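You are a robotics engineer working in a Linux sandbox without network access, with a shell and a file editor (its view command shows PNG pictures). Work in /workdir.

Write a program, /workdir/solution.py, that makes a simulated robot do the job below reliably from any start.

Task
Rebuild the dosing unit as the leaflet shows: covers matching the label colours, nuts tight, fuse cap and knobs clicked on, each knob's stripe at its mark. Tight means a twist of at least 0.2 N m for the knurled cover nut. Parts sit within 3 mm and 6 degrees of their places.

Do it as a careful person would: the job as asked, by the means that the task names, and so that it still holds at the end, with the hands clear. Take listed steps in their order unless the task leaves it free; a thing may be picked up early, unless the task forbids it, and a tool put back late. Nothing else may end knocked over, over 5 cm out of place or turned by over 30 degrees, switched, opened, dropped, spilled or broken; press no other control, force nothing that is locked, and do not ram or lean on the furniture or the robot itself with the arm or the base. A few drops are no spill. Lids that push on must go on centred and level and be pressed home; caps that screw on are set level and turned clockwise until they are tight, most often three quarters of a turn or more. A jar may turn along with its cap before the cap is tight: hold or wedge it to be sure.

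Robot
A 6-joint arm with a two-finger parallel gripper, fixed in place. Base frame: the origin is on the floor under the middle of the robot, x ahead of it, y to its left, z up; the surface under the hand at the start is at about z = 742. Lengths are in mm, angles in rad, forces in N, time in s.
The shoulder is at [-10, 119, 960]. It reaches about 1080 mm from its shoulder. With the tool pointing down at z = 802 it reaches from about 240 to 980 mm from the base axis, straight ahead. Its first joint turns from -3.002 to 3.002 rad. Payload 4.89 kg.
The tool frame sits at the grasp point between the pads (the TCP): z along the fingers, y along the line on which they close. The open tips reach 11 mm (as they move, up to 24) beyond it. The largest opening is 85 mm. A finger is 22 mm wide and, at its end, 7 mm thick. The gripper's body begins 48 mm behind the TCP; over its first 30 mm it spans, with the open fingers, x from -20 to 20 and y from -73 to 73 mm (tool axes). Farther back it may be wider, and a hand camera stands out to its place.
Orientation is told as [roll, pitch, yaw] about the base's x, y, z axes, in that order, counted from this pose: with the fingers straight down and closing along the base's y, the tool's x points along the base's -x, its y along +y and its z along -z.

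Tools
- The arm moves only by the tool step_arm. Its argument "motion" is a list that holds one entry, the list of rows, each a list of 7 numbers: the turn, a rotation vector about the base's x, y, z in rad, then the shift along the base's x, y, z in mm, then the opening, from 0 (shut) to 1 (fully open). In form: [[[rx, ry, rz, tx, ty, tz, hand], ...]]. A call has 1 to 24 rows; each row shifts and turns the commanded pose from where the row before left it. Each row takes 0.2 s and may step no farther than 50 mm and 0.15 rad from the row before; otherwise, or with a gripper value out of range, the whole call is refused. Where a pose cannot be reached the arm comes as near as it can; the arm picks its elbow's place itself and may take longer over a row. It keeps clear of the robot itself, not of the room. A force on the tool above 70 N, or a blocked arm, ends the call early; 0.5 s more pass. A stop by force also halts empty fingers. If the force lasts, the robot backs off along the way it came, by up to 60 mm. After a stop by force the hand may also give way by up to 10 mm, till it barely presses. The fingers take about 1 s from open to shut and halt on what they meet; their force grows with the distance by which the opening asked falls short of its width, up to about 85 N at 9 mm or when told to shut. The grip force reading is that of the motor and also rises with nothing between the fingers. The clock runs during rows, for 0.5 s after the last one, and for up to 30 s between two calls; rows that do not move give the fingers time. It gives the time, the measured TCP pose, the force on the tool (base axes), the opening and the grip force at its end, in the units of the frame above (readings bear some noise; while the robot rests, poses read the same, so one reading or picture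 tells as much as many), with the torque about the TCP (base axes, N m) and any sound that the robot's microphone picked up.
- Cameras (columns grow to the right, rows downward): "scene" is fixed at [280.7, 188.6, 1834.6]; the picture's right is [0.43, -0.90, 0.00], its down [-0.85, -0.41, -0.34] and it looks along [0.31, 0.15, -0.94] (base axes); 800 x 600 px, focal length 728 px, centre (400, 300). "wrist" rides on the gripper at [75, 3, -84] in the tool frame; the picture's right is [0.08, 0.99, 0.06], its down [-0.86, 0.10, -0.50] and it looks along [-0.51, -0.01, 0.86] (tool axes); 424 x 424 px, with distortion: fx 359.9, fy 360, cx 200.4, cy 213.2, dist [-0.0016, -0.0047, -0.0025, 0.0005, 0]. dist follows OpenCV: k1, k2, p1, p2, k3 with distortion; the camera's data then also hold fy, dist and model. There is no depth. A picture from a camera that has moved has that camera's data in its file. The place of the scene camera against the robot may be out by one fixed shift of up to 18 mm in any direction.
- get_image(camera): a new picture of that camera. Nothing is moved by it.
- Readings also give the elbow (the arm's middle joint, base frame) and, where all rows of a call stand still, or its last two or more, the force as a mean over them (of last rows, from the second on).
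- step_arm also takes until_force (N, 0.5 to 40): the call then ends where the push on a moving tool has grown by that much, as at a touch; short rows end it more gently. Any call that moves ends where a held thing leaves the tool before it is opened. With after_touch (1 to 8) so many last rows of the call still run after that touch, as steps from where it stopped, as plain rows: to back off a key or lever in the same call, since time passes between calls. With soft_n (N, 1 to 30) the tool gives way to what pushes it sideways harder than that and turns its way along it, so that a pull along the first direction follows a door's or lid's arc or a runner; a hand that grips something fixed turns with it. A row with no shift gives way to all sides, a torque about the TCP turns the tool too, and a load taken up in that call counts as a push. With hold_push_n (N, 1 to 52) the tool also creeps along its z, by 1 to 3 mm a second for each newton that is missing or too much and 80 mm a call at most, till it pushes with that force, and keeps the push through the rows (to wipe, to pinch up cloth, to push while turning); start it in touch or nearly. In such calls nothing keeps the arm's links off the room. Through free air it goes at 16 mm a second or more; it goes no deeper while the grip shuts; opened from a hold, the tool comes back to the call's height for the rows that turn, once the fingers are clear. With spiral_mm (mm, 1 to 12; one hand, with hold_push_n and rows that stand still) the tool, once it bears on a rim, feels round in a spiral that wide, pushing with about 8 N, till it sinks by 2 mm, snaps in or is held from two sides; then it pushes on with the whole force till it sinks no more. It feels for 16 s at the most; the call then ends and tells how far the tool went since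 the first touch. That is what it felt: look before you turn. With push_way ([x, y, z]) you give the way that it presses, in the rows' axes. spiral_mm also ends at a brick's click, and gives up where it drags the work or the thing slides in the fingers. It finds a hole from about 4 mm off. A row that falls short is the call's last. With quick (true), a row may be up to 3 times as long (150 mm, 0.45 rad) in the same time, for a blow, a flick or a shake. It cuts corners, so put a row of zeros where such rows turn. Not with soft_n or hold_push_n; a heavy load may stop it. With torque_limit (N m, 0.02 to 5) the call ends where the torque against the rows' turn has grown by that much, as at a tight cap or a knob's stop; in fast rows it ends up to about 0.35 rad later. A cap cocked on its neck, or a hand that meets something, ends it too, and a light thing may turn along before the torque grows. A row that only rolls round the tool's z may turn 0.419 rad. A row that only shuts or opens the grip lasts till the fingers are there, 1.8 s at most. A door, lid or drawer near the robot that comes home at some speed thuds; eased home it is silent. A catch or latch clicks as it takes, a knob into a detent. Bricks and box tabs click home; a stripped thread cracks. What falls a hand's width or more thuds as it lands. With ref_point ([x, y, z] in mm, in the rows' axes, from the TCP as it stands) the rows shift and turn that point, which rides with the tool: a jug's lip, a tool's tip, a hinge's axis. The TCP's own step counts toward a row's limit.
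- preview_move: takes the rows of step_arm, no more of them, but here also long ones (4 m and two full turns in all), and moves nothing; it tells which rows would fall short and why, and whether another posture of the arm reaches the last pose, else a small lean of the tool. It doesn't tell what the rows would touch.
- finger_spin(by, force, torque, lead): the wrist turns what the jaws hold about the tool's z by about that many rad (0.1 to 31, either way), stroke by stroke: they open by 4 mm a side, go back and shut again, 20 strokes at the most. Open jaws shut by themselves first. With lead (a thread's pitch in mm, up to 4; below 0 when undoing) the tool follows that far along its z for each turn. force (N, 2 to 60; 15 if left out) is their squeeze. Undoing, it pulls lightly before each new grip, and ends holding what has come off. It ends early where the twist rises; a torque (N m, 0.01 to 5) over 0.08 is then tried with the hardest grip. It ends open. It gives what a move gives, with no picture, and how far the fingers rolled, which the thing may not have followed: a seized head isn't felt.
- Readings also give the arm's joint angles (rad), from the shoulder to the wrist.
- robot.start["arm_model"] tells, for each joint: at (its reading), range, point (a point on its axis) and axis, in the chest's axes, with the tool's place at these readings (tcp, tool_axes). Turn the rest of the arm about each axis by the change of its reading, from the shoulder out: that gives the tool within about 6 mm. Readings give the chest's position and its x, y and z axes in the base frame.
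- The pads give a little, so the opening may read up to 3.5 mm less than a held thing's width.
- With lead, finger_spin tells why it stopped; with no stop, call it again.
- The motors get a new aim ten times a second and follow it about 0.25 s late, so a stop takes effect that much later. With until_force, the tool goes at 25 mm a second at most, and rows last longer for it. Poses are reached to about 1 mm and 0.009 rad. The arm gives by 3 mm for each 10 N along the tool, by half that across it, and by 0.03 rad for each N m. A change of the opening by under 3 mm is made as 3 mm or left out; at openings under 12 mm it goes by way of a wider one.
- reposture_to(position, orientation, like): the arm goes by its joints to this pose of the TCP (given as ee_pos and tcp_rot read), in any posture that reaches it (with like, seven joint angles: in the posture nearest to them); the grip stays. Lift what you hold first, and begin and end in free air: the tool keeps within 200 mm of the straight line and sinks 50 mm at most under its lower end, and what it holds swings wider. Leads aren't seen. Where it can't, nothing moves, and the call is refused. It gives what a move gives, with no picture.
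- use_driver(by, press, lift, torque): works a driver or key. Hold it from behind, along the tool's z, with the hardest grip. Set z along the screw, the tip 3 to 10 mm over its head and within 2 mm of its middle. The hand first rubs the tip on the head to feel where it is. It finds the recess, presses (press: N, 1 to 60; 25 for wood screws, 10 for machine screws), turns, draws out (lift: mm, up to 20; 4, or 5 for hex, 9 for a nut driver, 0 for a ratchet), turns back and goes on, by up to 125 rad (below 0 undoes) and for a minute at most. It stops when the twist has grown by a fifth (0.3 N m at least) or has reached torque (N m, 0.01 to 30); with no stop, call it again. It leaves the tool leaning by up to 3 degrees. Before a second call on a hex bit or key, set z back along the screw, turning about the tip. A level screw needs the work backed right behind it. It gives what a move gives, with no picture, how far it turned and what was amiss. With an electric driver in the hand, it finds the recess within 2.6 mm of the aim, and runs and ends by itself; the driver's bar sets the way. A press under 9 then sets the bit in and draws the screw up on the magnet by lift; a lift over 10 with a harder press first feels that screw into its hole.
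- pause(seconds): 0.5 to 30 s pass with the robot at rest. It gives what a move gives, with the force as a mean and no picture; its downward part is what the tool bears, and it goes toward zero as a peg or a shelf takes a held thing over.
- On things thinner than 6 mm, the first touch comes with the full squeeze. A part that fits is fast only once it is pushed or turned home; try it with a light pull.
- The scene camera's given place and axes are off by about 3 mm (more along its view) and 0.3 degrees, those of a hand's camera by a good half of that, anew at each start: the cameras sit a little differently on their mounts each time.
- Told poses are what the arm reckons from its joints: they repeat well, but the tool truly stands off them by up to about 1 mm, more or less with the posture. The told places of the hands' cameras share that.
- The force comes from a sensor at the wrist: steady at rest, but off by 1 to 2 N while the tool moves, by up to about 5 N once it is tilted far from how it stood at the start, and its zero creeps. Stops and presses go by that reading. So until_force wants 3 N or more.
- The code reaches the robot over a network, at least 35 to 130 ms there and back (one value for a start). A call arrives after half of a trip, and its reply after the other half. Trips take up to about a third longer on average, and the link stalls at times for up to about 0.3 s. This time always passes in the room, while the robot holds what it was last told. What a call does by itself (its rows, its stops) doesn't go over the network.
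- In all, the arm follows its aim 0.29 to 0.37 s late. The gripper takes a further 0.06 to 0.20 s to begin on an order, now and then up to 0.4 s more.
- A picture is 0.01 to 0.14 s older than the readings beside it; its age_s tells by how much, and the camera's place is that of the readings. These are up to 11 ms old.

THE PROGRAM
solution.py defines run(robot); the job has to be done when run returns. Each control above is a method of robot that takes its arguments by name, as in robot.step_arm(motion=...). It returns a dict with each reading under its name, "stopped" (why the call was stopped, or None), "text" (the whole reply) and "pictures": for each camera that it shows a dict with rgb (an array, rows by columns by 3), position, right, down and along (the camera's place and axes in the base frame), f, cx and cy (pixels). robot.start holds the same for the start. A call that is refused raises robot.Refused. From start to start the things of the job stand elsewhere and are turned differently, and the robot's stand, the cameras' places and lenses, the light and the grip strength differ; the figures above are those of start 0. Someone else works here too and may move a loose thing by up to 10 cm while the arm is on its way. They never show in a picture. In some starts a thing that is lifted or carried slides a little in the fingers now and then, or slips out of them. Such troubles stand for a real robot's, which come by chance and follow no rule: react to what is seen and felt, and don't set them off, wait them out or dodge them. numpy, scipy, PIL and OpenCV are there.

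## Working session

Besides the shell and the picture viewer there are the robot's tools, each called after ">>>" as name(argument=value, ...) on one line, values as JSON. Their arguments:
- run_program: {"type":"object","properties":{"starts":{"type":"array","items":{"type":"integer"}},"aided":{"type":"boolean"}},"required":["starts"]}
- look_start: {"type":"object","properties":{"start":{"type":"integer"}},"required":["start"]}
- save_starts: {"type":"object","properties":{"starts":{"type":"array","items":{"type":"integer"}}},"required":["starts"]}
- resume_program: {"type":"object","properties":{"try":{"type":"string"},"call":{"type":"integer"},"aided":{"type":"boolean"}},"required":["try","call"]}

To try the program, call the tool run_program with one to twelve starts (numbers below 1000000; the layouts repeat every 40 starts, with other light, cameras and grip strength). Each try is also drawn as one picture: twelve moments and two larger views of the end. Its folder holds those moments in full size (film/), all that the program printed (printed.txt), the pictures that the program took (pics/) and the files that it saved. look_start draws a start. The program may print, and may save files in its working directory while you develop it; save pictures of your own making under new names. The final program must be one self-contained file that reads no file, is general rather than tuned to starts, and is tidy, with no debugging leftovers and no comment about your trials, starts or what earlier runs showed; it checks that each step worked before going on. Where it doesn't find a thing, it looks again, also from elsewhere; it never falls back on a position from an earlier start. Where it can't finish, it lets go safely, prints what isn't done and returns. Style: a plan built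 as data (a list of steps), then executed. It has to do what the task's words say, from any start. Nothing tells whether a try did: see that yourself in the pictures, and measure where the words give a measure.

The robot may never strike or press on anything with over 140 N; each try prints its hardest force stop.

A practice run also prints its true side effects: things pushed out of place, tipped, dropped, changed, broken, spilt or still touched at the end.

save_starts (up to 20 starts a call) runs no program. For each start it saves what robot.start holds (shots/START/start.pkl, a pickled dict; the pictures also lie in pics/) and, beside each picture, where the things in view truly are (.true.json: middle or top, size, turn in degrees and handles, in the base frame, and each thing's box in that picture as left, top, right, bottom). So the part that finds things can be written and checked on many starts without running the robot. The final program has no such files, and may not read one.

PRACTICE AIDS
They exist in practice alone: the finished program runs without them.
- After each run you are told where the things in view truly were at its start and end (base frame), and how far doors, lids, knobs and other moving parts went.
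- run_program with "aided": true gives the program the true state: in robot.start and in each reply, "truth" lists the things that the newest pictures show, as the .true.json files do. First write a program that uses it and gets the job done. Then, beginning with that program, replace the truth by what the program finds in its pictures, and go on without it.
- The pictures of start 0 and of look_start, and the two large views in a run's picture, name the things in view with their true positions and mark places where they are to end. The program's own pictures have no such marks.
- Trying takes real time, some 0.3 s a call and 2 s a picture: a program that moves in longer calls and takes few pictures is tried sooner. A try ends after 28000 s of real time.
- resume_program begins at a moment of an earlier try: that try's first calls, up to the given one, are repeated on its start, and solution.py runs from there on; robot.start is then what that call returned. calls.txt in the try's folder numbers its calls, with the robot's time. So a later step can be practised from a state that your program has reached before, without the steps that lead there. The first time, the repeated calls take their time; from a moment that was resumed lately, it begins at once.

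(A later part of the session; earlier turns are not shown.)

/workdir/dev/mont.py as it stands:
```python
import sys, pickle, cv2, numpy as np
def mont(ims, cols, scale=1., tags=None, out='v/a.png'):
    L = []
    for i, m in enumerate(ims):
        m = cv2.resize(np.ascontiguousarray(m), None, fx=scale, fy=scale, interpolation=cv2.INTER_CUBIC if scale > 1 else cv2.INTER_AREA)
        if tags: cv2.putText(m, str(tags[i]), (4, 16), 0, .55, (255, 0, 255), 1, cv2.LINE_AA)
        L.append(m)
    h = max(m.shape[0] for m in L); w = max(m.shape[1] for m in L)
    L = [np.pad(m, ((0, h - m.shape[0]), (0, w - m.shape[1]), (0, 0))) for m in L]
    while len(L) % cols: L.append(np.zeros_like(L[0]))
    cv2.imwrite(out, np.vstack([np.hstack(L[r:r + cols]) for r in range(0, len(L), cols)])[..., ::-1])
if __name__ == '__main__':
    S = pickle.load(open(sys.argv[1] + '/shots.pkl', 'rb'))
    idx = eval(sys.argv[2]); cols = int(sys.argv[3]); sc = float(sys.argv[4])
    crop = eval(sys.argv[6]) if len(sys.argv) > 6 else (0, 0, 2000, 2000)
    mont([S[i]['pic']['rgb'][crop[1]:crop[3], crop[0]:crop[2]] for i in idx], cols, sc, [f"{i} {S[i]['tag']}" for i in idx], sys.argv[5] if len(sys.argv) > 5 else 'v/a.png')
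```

```bash
cd /workdir; grep -E "grip|^\[|touch" runs/006_start0/printed.txt | cut -c1-170; python3 -c "
import pickle
S=pickle.load(open('runs/006_start0/shots.pkl','rb'))
print([(i,s['tag']) for i,s in enumerate(S)])
seen=set()
for s in S:
    for t in s['truth']:
        k=(t['name'],tuple(t['centre']))
        if k not in seen and not any(w in t['name'] for w in ('tube','hub','pump','nut')): seen.add(k); print(s['tag'],t)
"

```

```text
[10.51965735 -0.17989644  0.        ] [816.938155  -58.1409118 756.       ] [637.84909313 -63.67104561 750.        ]
hub grip t 15.9 cmd [569. 561. 786.] ee [568.8, 561.0, 785.2] [0.002, -0.003, -0.522] F [-0.8, -1.1, 0.6] M [0.14, -0.13, 0.01] w 11.6 84.7 None {'mean force': [-0.66, -1
touch t 42.2 cmd [569.1 561.2 785.2] ee [569.1, 561.2, 785.2] [0.002, 0.004, -0.522] F [0.4, -0.1, 1.5] M [0.05, -0.02, 0.02] w 11.6 84.8 stopped in row 8: the force on t
cover grip t 60.9 cmd [692. 624. 778.] ee [691.2, 623.9, 777.2] [-0.002, -0.005, 1.025] F [-0.4, -0.4, 0.9] M [0.04, -0.1, 0.0] w 23.2 84.9 None {'mean force': [-0.51, -0
touch t 88.4 cmd [691.1 623.5 777.6] ee [691.1, 623.5, 777.6] [-0.002, -0.004, 1.026] F [-0.3, -0.1, 0.0] M [0.04, -0.08, 0.02] w 23.2 84.7 stopped in row 8: the force on
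nut grip t 108.8 cmd [482. 576. 773.] ee [482.3, 575.8, 772.2] [-0.002, 0.0, 0.0] F [-1.0, -0.4, 0.2] M [0.06, -0.17, 0.02] w 21.2 84.8 None {'mean force': [-0.85, -0.36,
touch t 135.4 cmd [482.9 576.9 771.8] ee [482.9, 576.9, 771.8] [0.0, -0.002, 0.0] F [0.1, -1.0, 1.2] M [0.17, -0.03, 0.04] w 21.2 84.8 stopped in row 8: the force on the 
knob grip t 156.8 cmd [738.  12. 774.] ee [739.0, 12.5, 774.7] [0.002, 0.005, -0.225] F [-0.8, -0.7, 1.2] M [0.11, -0.16, 0.02] w 23.2 84.5 None {'mean force': [-0.8, -0.
touch t 183.5 cmd [740.   10.9 774.6] ee [740.0, 10.9, 774.6] [0.002, 0.0, -0.223] F [0.0, -1.1, 0.2] M [0.17, -0.05, -0.01] w 23.2 85.0 stopped in row 8: the force on th
cap grip t 202.3 cmd [816.9 -58.1 780. ] ee [816.9, -57.3, 779.7] [0.0, 0.003, -0.003] F [-0.7, -0.1, 0.3] M [0.02, -0.15, 0.0] w 27.2 84.8 None {'mean force': [-0.61, -0
touch t 229.8 cmd [817.4 -57.3 779.6] ee [817.4, -57.3, 779.6] [0.0, 0.003, 0.0] F [-0.2, -0.1, 1.2] M [-0.01, -0.09, 0.02] w 27.2 85.3 stopped in row 8: the force on the
fuse grip t 250.0 cmd [548. -94. 790.] ee [547.9, -94.3, 789.7] [0.002, 0.0, -0.004] F [-0.3, -0.7, 0.4] M [0.1, -0.07, 0.01] w 10.0 84.7 None {'mean force': [-0.35, -0.8
touch t 276.7 cmd [548.  -94.3 789.6] ee [548.0, -94.3, 789.6] [-0.002, 0.002, -0.002] F [0.8, -0.7, 1.6] M [0.1, 0.07, 0.0] w 10.0 84.2 stopped in row 8: the force on th
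[(0, 'hub top'), (1, 'hub obl'), (2, 'hub side'), (3, 'hub gripped'), (4, 'hub held'), (5, 'hub under'), (6, 'hub side'), (7, 'cover obl'), (8, 'cover side'), (9, 'cover gripped'), (10, 'cover held'), (11, 'cover under'), (12, 'cover side'), (13, 'nut top'), (14, 'nut obl'), (15, 'nut side'), (16, 'nut gripped'), (17, 'nut held'), (18, 'nut under'), (19, 'nut side'), (20, 'knob top'), (21, 'knob obl'), (22, 'knob side'), (23, 'knob gripped'), (24, 'knob held'), (25, 'knob under'), (26, 'knob side'), (27, 'cap top'), (28, 'cap obl'), (29, 'cap side'), (30, 'cap gripped'), (31, 'cap held'), (32, 'cap under'), (33, 'cap side'), (34, 'fuse top'), (35, 'fuse obl'), (36, 'fuse side'), (37, 'fuse gripped'), (38, 'fuse held'), (39, 'fuse under'), (40, 'fuse side'), (41, 'stand top'), (42, 'stand obl'), (43, 'stand side'), (44, 'leaflet0'), (45, 'leaflet1'), (46, 'leaflet2'), (47, 'leaflet3'), (48, 'leaflet4'), (49, 'leaflet5'), (50, 'leaflet6'), (51, 'leaflet7'), (52, 'leaflet8'), (53, 'leaflet9')]
hub top {'name': 'white dosing unit', 'centre': [569.0, 346.0, 787.0], 'size': [291.0, 175.0, 89.0], 'yaw': 67.0, 'tilt': 0, 'foot_top_z': [742.0, 831.0]}
hub top {'name': 'ceramic fuse', 'centre': [548.0, -94.0, 760.0], 'size': [10.0, 10.0, 37.0], 'yaw': 4.0, 'tilt': 0, 'foot_top_z': [742.0, 779.0]}
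hub top {'name': 'black speed knob', 'centre': [738.0, 12.0, 754.0], 'size': [23.0, 23.0, 17.0], 'yaw': -103.0, 'tilt': 0, 'foot_top_z': [746.0, 762.0]}
hub side {'name': 'white dosing unit', 'centre': [568.0, 345.0, 787.0], 'size': [291.0, 175.0, 89.0], 'yaw': 68.0, 'tilt': 0, 'foot_top_z': [742.0, 831.0]}
knob gripped {'name': 'black speed knob', 'centre': [738.0, 13.0, 754.0], 'size': [23.0, 23.0, 17.0], 'yaw': -103.0, 'tilt': 0, 'foot_top_z': [746.0, 762.0]}
knob held {'name': 'black speed knob', 'centre': [738.0, 13.0, 813.0], 'size': [23.0, 23.0, 17.0], 'yaw': -103.0, 'tilt': 0, 'foot_top_z': [805.0, 822.0]}
knob under {'name': 'black speed knob', 'centre': [336.0, 214.0, 1695.0], 'size': [23.0, 23.0, 17.0], 'yaw': -78.0, 'tilt': 177, 'foot_top_z': [1686.0, 1703.0]}
knob under {'name': 'black speed knob', 'centre': [717.0, -25.0, 754.0], 'size': [23.0, 23.0, 17.0], 'yaw': 52.0, 'tilt': 0, 'foot_top_z': [746.0, 762.0]}
knob under {'name': 'black speed knob', 'centre': [694.0, 3.0, 754.0], 'size': [23.0, 23.0, 17.0], 'yaw': -109.0, 'tilt': 0, 'foot_top_z': [746.0, 762.0]}
knob side {'name': 'black speed knob', 'centre': [354.0, 217.0, 1681.0], 'size': [23.0, 23.0, 17.0], 'yaw': -78.0, 'tilt': 112, 'foot_top_z': [1667.0, 1695.0]}
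cap top {'name': 'black speed knob', 'centre': [739.0, 11.0, 754.0], 'size': [23.0, 23.0, 17.0], 'yaw': -103.0, 'tilt': 0, 'foot_top_z': [746.0, 762.0]}
cap under {'name': 'grey fuse cap', 'centre': [341.0, 216.0, 1693.0], 'size': [27.0, 27.0, 28.0], 'yaw': -12.0, 'tilt': 178, 'foot_top_z': [1678.0, 1708.0]}
fuse held {'name': 'ceramic fuse', 'centre': [548.0, -94.0, 821.0], 'size': [10.0, 10.0, 37.0], 'yaw': 5.0, 'tilt': 0, 'foot_top_z': [802.0, 839.0]}
fuse under {'name': 'ceramic fuse', 'centre': [335.0, 213.0, 1704.0], 'size': [10.0, 10.0, 37.0], 'yaw': -173.0, 'tilt': 178, 'foot_top_z': [1685.0, 1723.0]}
fuse side {'name': 'ceramic fuse', 'centre': [361.0, 219.0, 1686.0], 'size': [10.0, 10.0, 37.0], 'yaw': 180.0, 'tilt': 112, 'foot_top_z': [1674.0, 1698.0]}
```

```bash
cd /workdir && python3 dev/mont.py runs/006_start0 "[5,11,18,25,32,39]" 3 1.8 v/a.png "(290,120,570,400)"; python3 dev/mont.py runs/006_start0 "[6,12,19,26,33,40]" 3 1.3 v/b.png "(230,0,630,340)"
```

```text
(no output)
```

View /workdir/v/a.png

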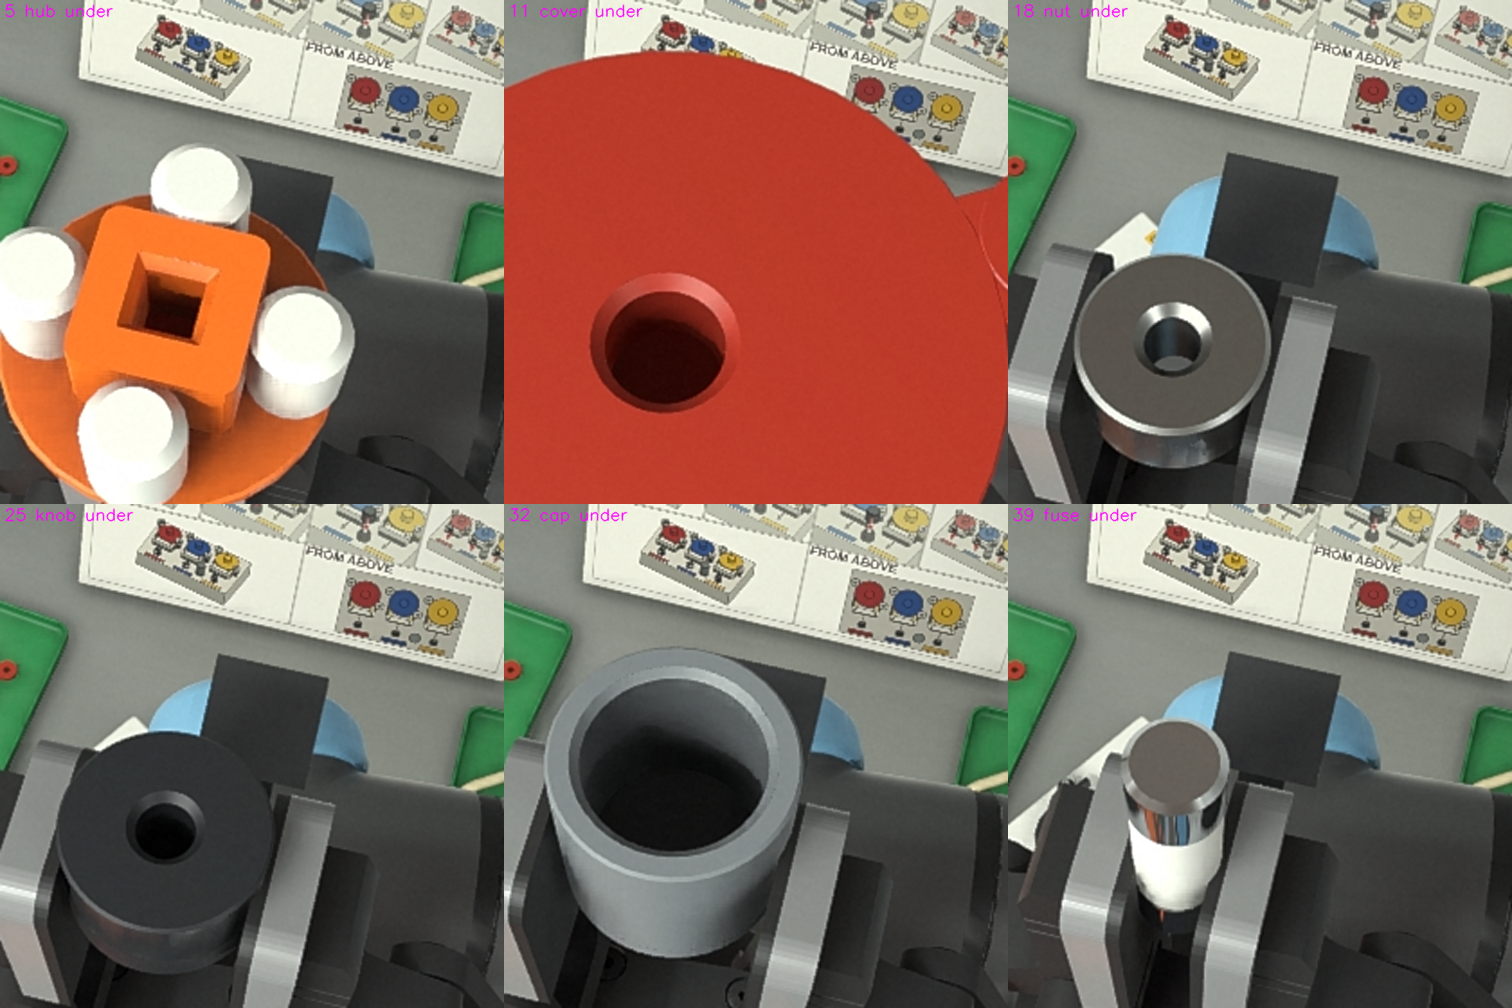

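View /workdir/v/b.png

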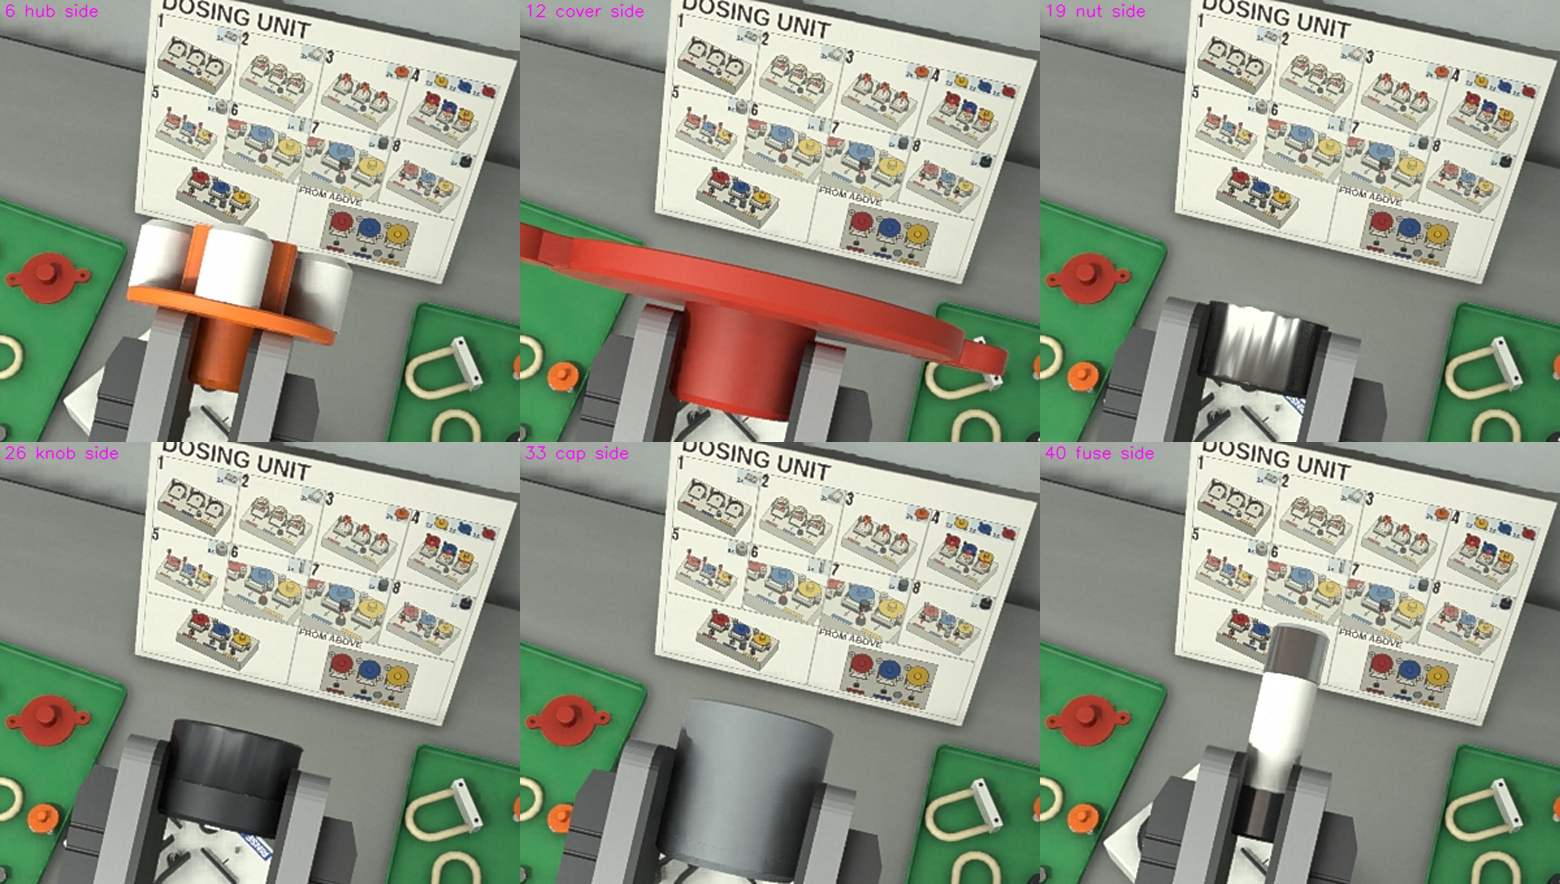

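```bash
cd /workdir; python3 dev/mont.py runs/006_start0 "[7,14,21,28,35,42,4,10,17,24,31,38]" 4 1.4 v/a.png "(70,130,350,410)"; python3 - <<'EOF'
import pickle,sys
sys.path.insert(0,'dev')
from mont import mont
S=pickle.load(open('runs/006_start0/shots.pkl','rb'))
mont([S[i]['pic']['rgb'][::-1,::-1] for i in (45,47,48,50,51,53)],3,1.25,out='v/b.png')
EOF
```

```text
(no output)
```

View /workdir/v/a.png

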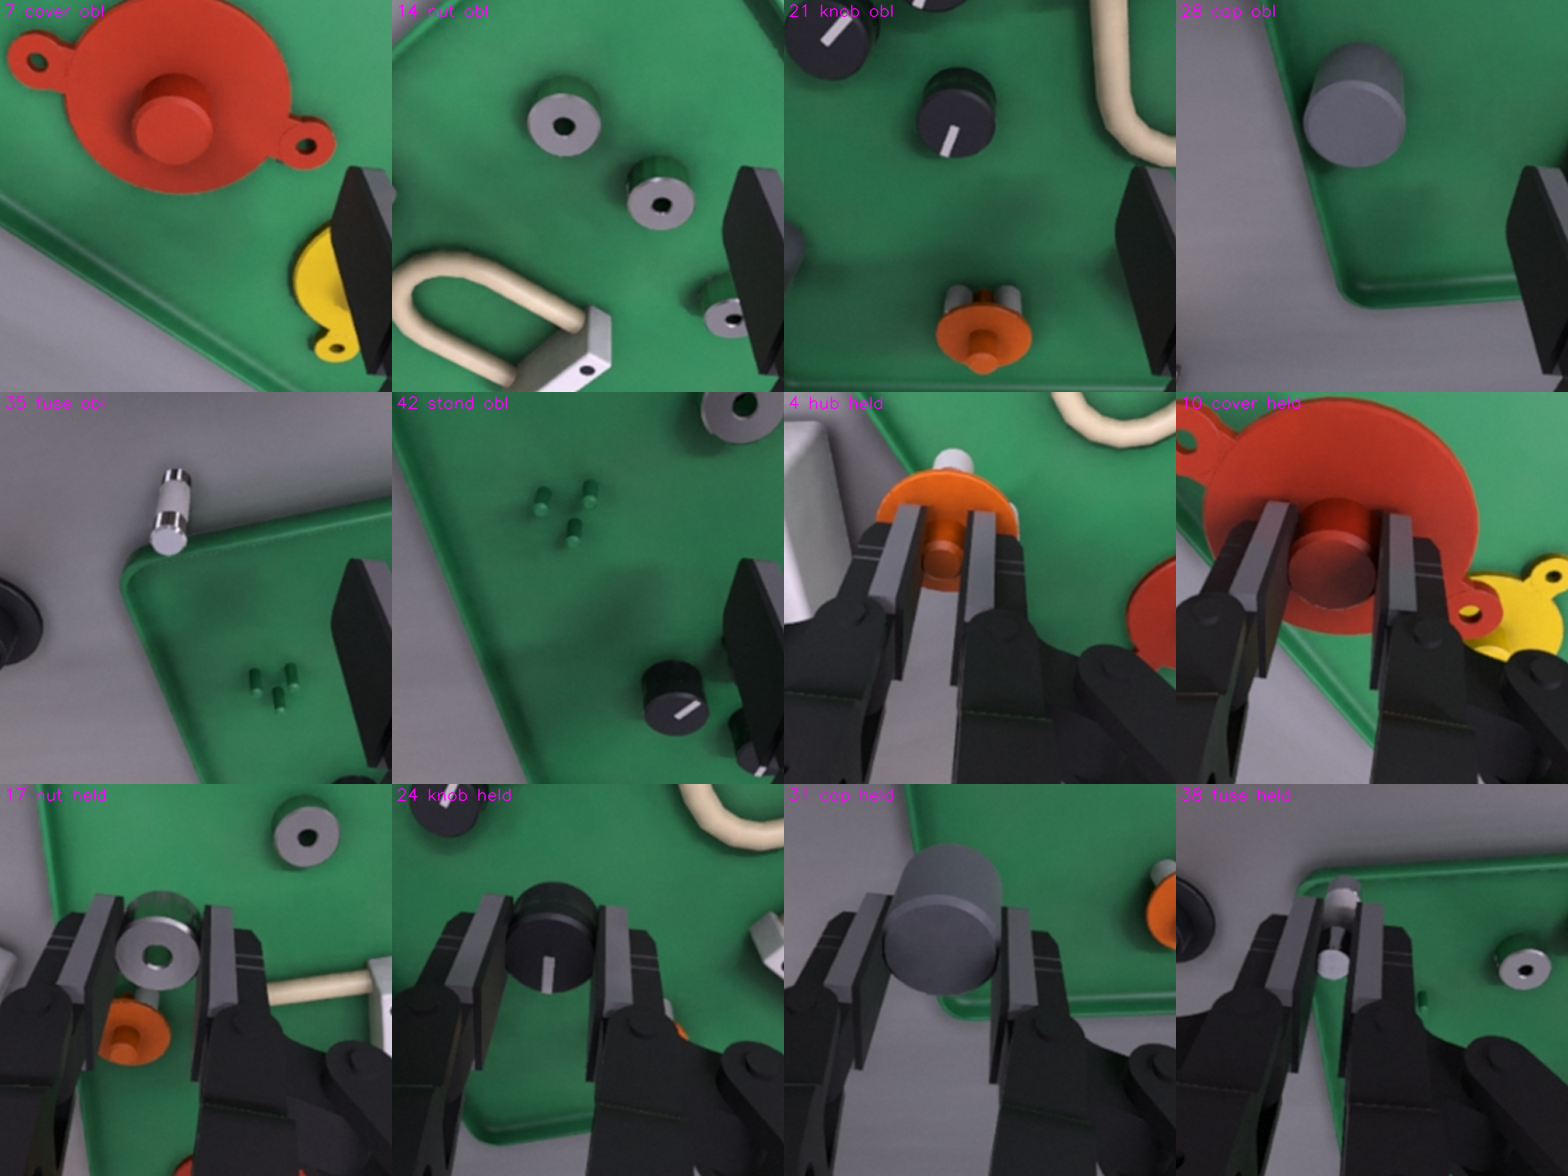

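View /workdir/v/b.png

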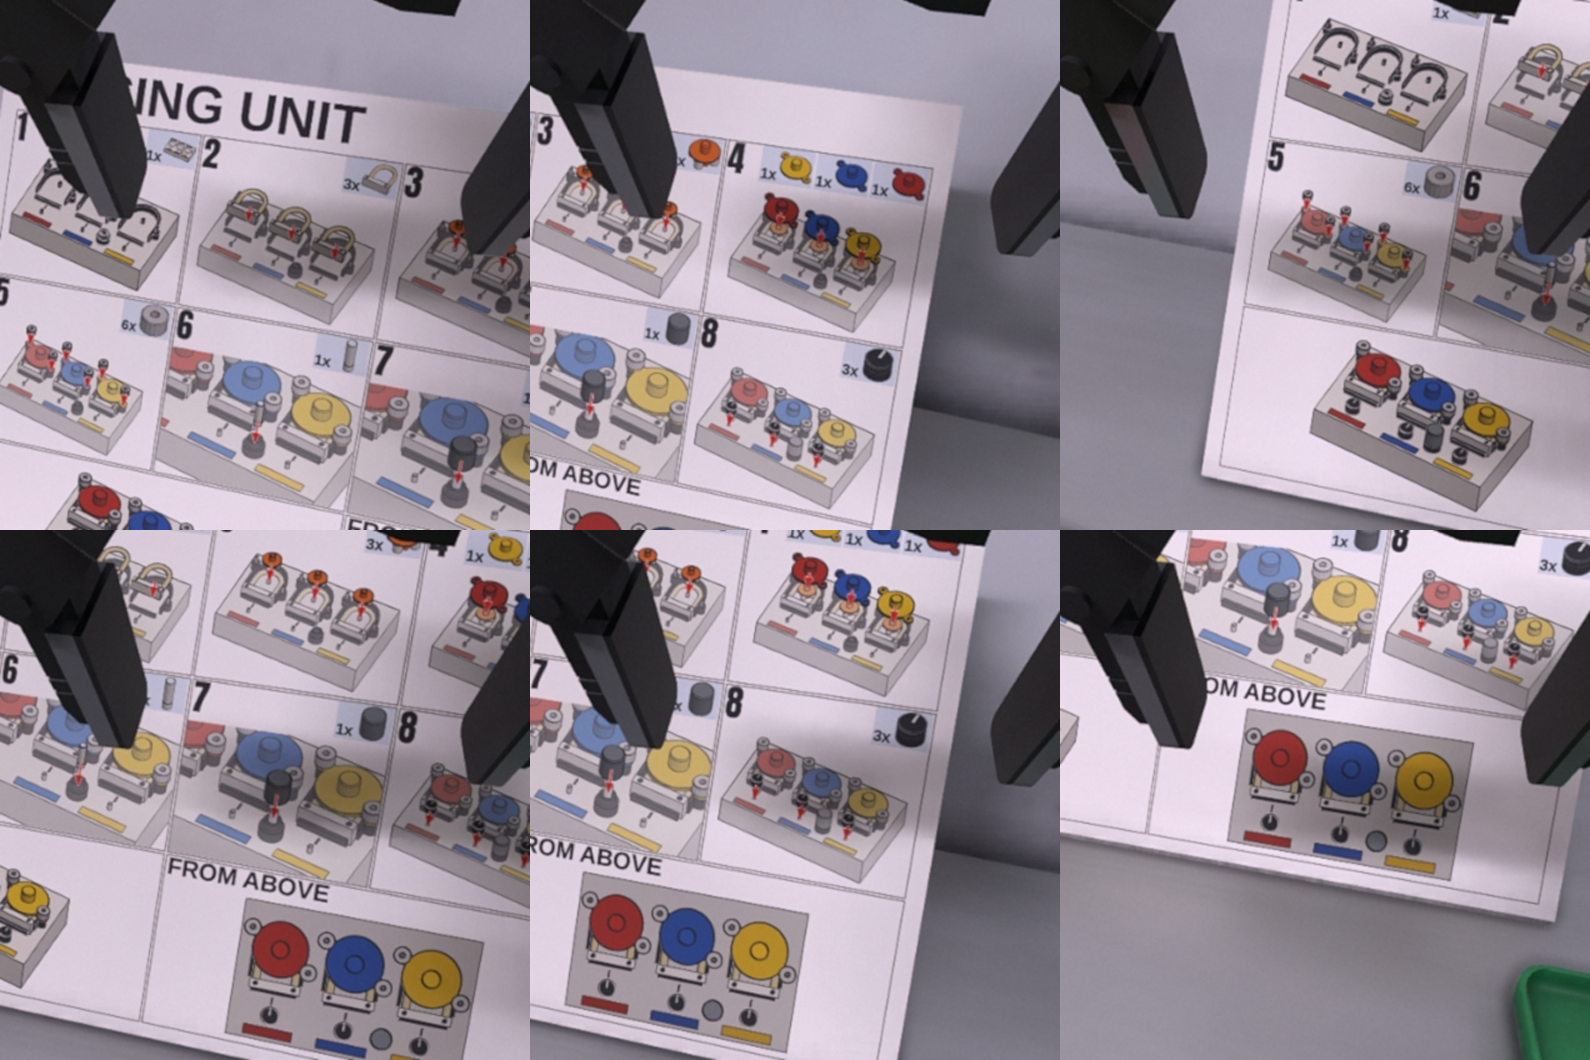

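```bash
cd /workdir && python3 - <<'EOF'
import pickle,sys,cv2,numpy as np
sys.path.insert(0,'dev')
from mont import mont
ref=cv2.imread('shots/3/pics/000_scene.png')
H=cv2.getPerspectiveTransform(np.float32([[500,-8],[701,145],[606,262],[433,127]]),np.float32([[0,0],[330,0],[330,240],[0,240]]))
ref=cv2.warpPerspective(ref,H,(330,240),flags=cv2.INTER_CUBIC)
sift=cv2.SIFT_create(contrastThreshold=.01); k0,d0=sift.detectAndCompute(ref,None)
out=[]
for i in range(40):
    j={4:44,30:70,32:72}.get(i,i)
    im=cv2.imread(f'shots/{j}/pics/000_scene.png'); k,d=sift.detectAndCompute(im,None)
    m=[a for a,b in cv2.BFMatcher().knnMatch(d0,d,k=2) if a.distance<.8*b.distance]
    H,_=cv2.findHomography(np.float32([k[a.trainIdx].pt for a in m]),np.float32([k0[a.queryIdx].pt for a in m]),cv2.RANSAC,3)
    out.append(cv2.warpPerspective(im,H,(330,240))[...,::-1])
mont(out,7,.68,list(range(40)),'v/a.png')
S=pickle.load(open('runs/005_start0/shots.pkl','rb'))
def ray(p,u,v):
    K=np.array([[p['f'],0,p['cx']],[0,p['fy'],p['cy']],[0,0,1]])
    x,y=cv2.undistortPoints(np.array([[[u,v]]],float),K,p['dist'])[0,0]
    d=p['along']+x*p['right']+y*p['down']; return p['position'],d/np.linalg.norm(d)
pts={'stud':((575,993),(1172,294)),'shaft':((400,910),(958,95)),'kshaft':((366,1266),(1026,414)),'l1':((240,1316),(932,420)),'l2':((482,1339),(1143,439)),'l3':((478,1386),(1146,466)),'ribl':((260,1135),(885,317)),'ribr':((496,1158),(1135,341)),'wl':((245,1063),(830,284)),'wr':((517,1096),(1148,316)),'fuse':((572,1292),(1197,474)),'mark':((372,1211),(1024,356)),'shaft3':((793,944),(1521,146))}
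a=np.radians(67.5);c=np.array([568.5,345.5,742]);Rz=np.array([[np.cos(a),-np.sin(a),0],[np.sin(a),np.cos(a),0],[0,0,1]])
for n,(A,B) in pts.items():
    rs=[ray(S[4]['pic'],A[0]/1.9,(A[1]-806)/1.9),ray(S[8]['pic'],(B[0]-806)/1.9,B[1]/1.9)]
    M=sum(np.eye(3)-np.outer(d,d) for o,d in rs); b=sum((np.eye(3)-np.outer(d,d))@o for o,d in rs)
    print(n,np.round(Rz.T@(np.linalg.solve(M,b)-c)/.971,1))
EOF
```

```text
stud [37.5  9.9 90.8]
shaft [-2.7 32.9 71.4]
kshaft [ -2.8 -56.2  67.6]
l1 [-35.3 -73.4  59.5]
l2 [ 29.1 -73.1  59. ]
l3 [ 29.7 -85.8  59.5]
ribl [-33.1 -25.4  67.1]
ribr [ 27.4 -25.6  66.7]
wl [-36.9  -9.   75.8]
wr [ 30.7 -10.8  73.7]
fuse [ 45.7 -56.3  81.8]
mark [ -3.1 -42.   59.5]
shaft3 [94.2 33.1 71.7]
```

View /workdir/v/a.png

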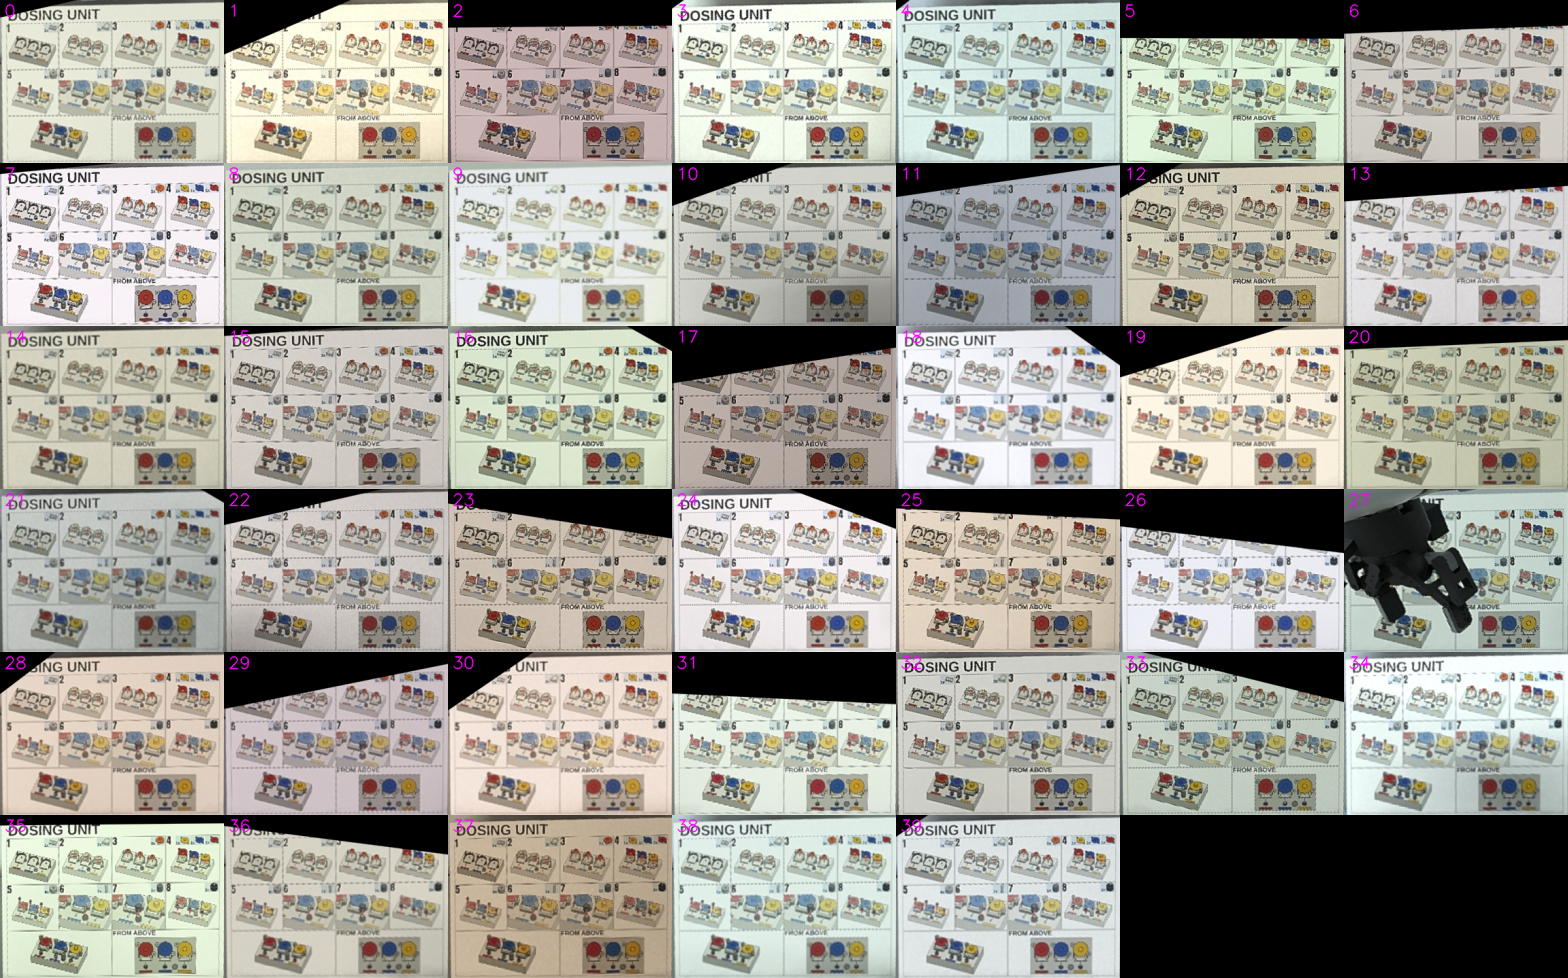

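```bash
cd /workdir && python3 - <<'EOF'
import pickle,sys,cv2,numpy as np,glob
sys.path.insert(0,'dev')
from mont import mont
L=[]
for g in glob.glob('shots/*/start.pkl'):
    im=pickle.load(open(g,'rb'))['pictures']['wrist']['rgb']
    f=im.astype(float); n=np.median(np.abs(f-cv2.GaussianBlur(f,(0,0),1.)))
    L.append((int(g.split('/')[1]),im,np.median(f),n,np.median(f[...,0]/(f[...,2]+1)),np.median(f[...,1]*2/(f[...,0]+f[...,2]+1))))
sel=[]
for k in (2,3,4):
    s=sorted(L,key=lambda x:x[k]); print([round(x[k],2) for x in s[::6]],s[-1][k])
    for x in s[:3]+s[-4:]:
        if x[0] not in [y[0] for y in sel]: sel.append(x)
sel=sel[:15]
mont([x[1] for x in sel],5,.75,[x[0] for x in sel],'v/a.png')
EOF
```

```text
[np.float64(87.0), np.float64(96.0), np.float64(103.0), np.float64(115.0), np.float64(121.0), np.float64(124.0), np.float64(128.0), np.float64(136.0), np.float64(142.0), np.float64(155.0)] 196.0
[np.float64(0.41), np.float64(0.54), np.float64(0.57), np.float64(0.67), np.float64(0.72), np.float64(0.79), np.float64(0.91), np.float64(1.11), np.float64(1.16), np.float64(1.29)] 1.5087200575624138
[np.float64(0.88), np.float64(0.94), np.float64(0.95), np.float64(0.98), np.float64(1.0), np.float64(1.02), np.float64(1.04), np.float64(1.06), np.float64(1.09), np.float64(1.12)] 1.2352941176470589
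```

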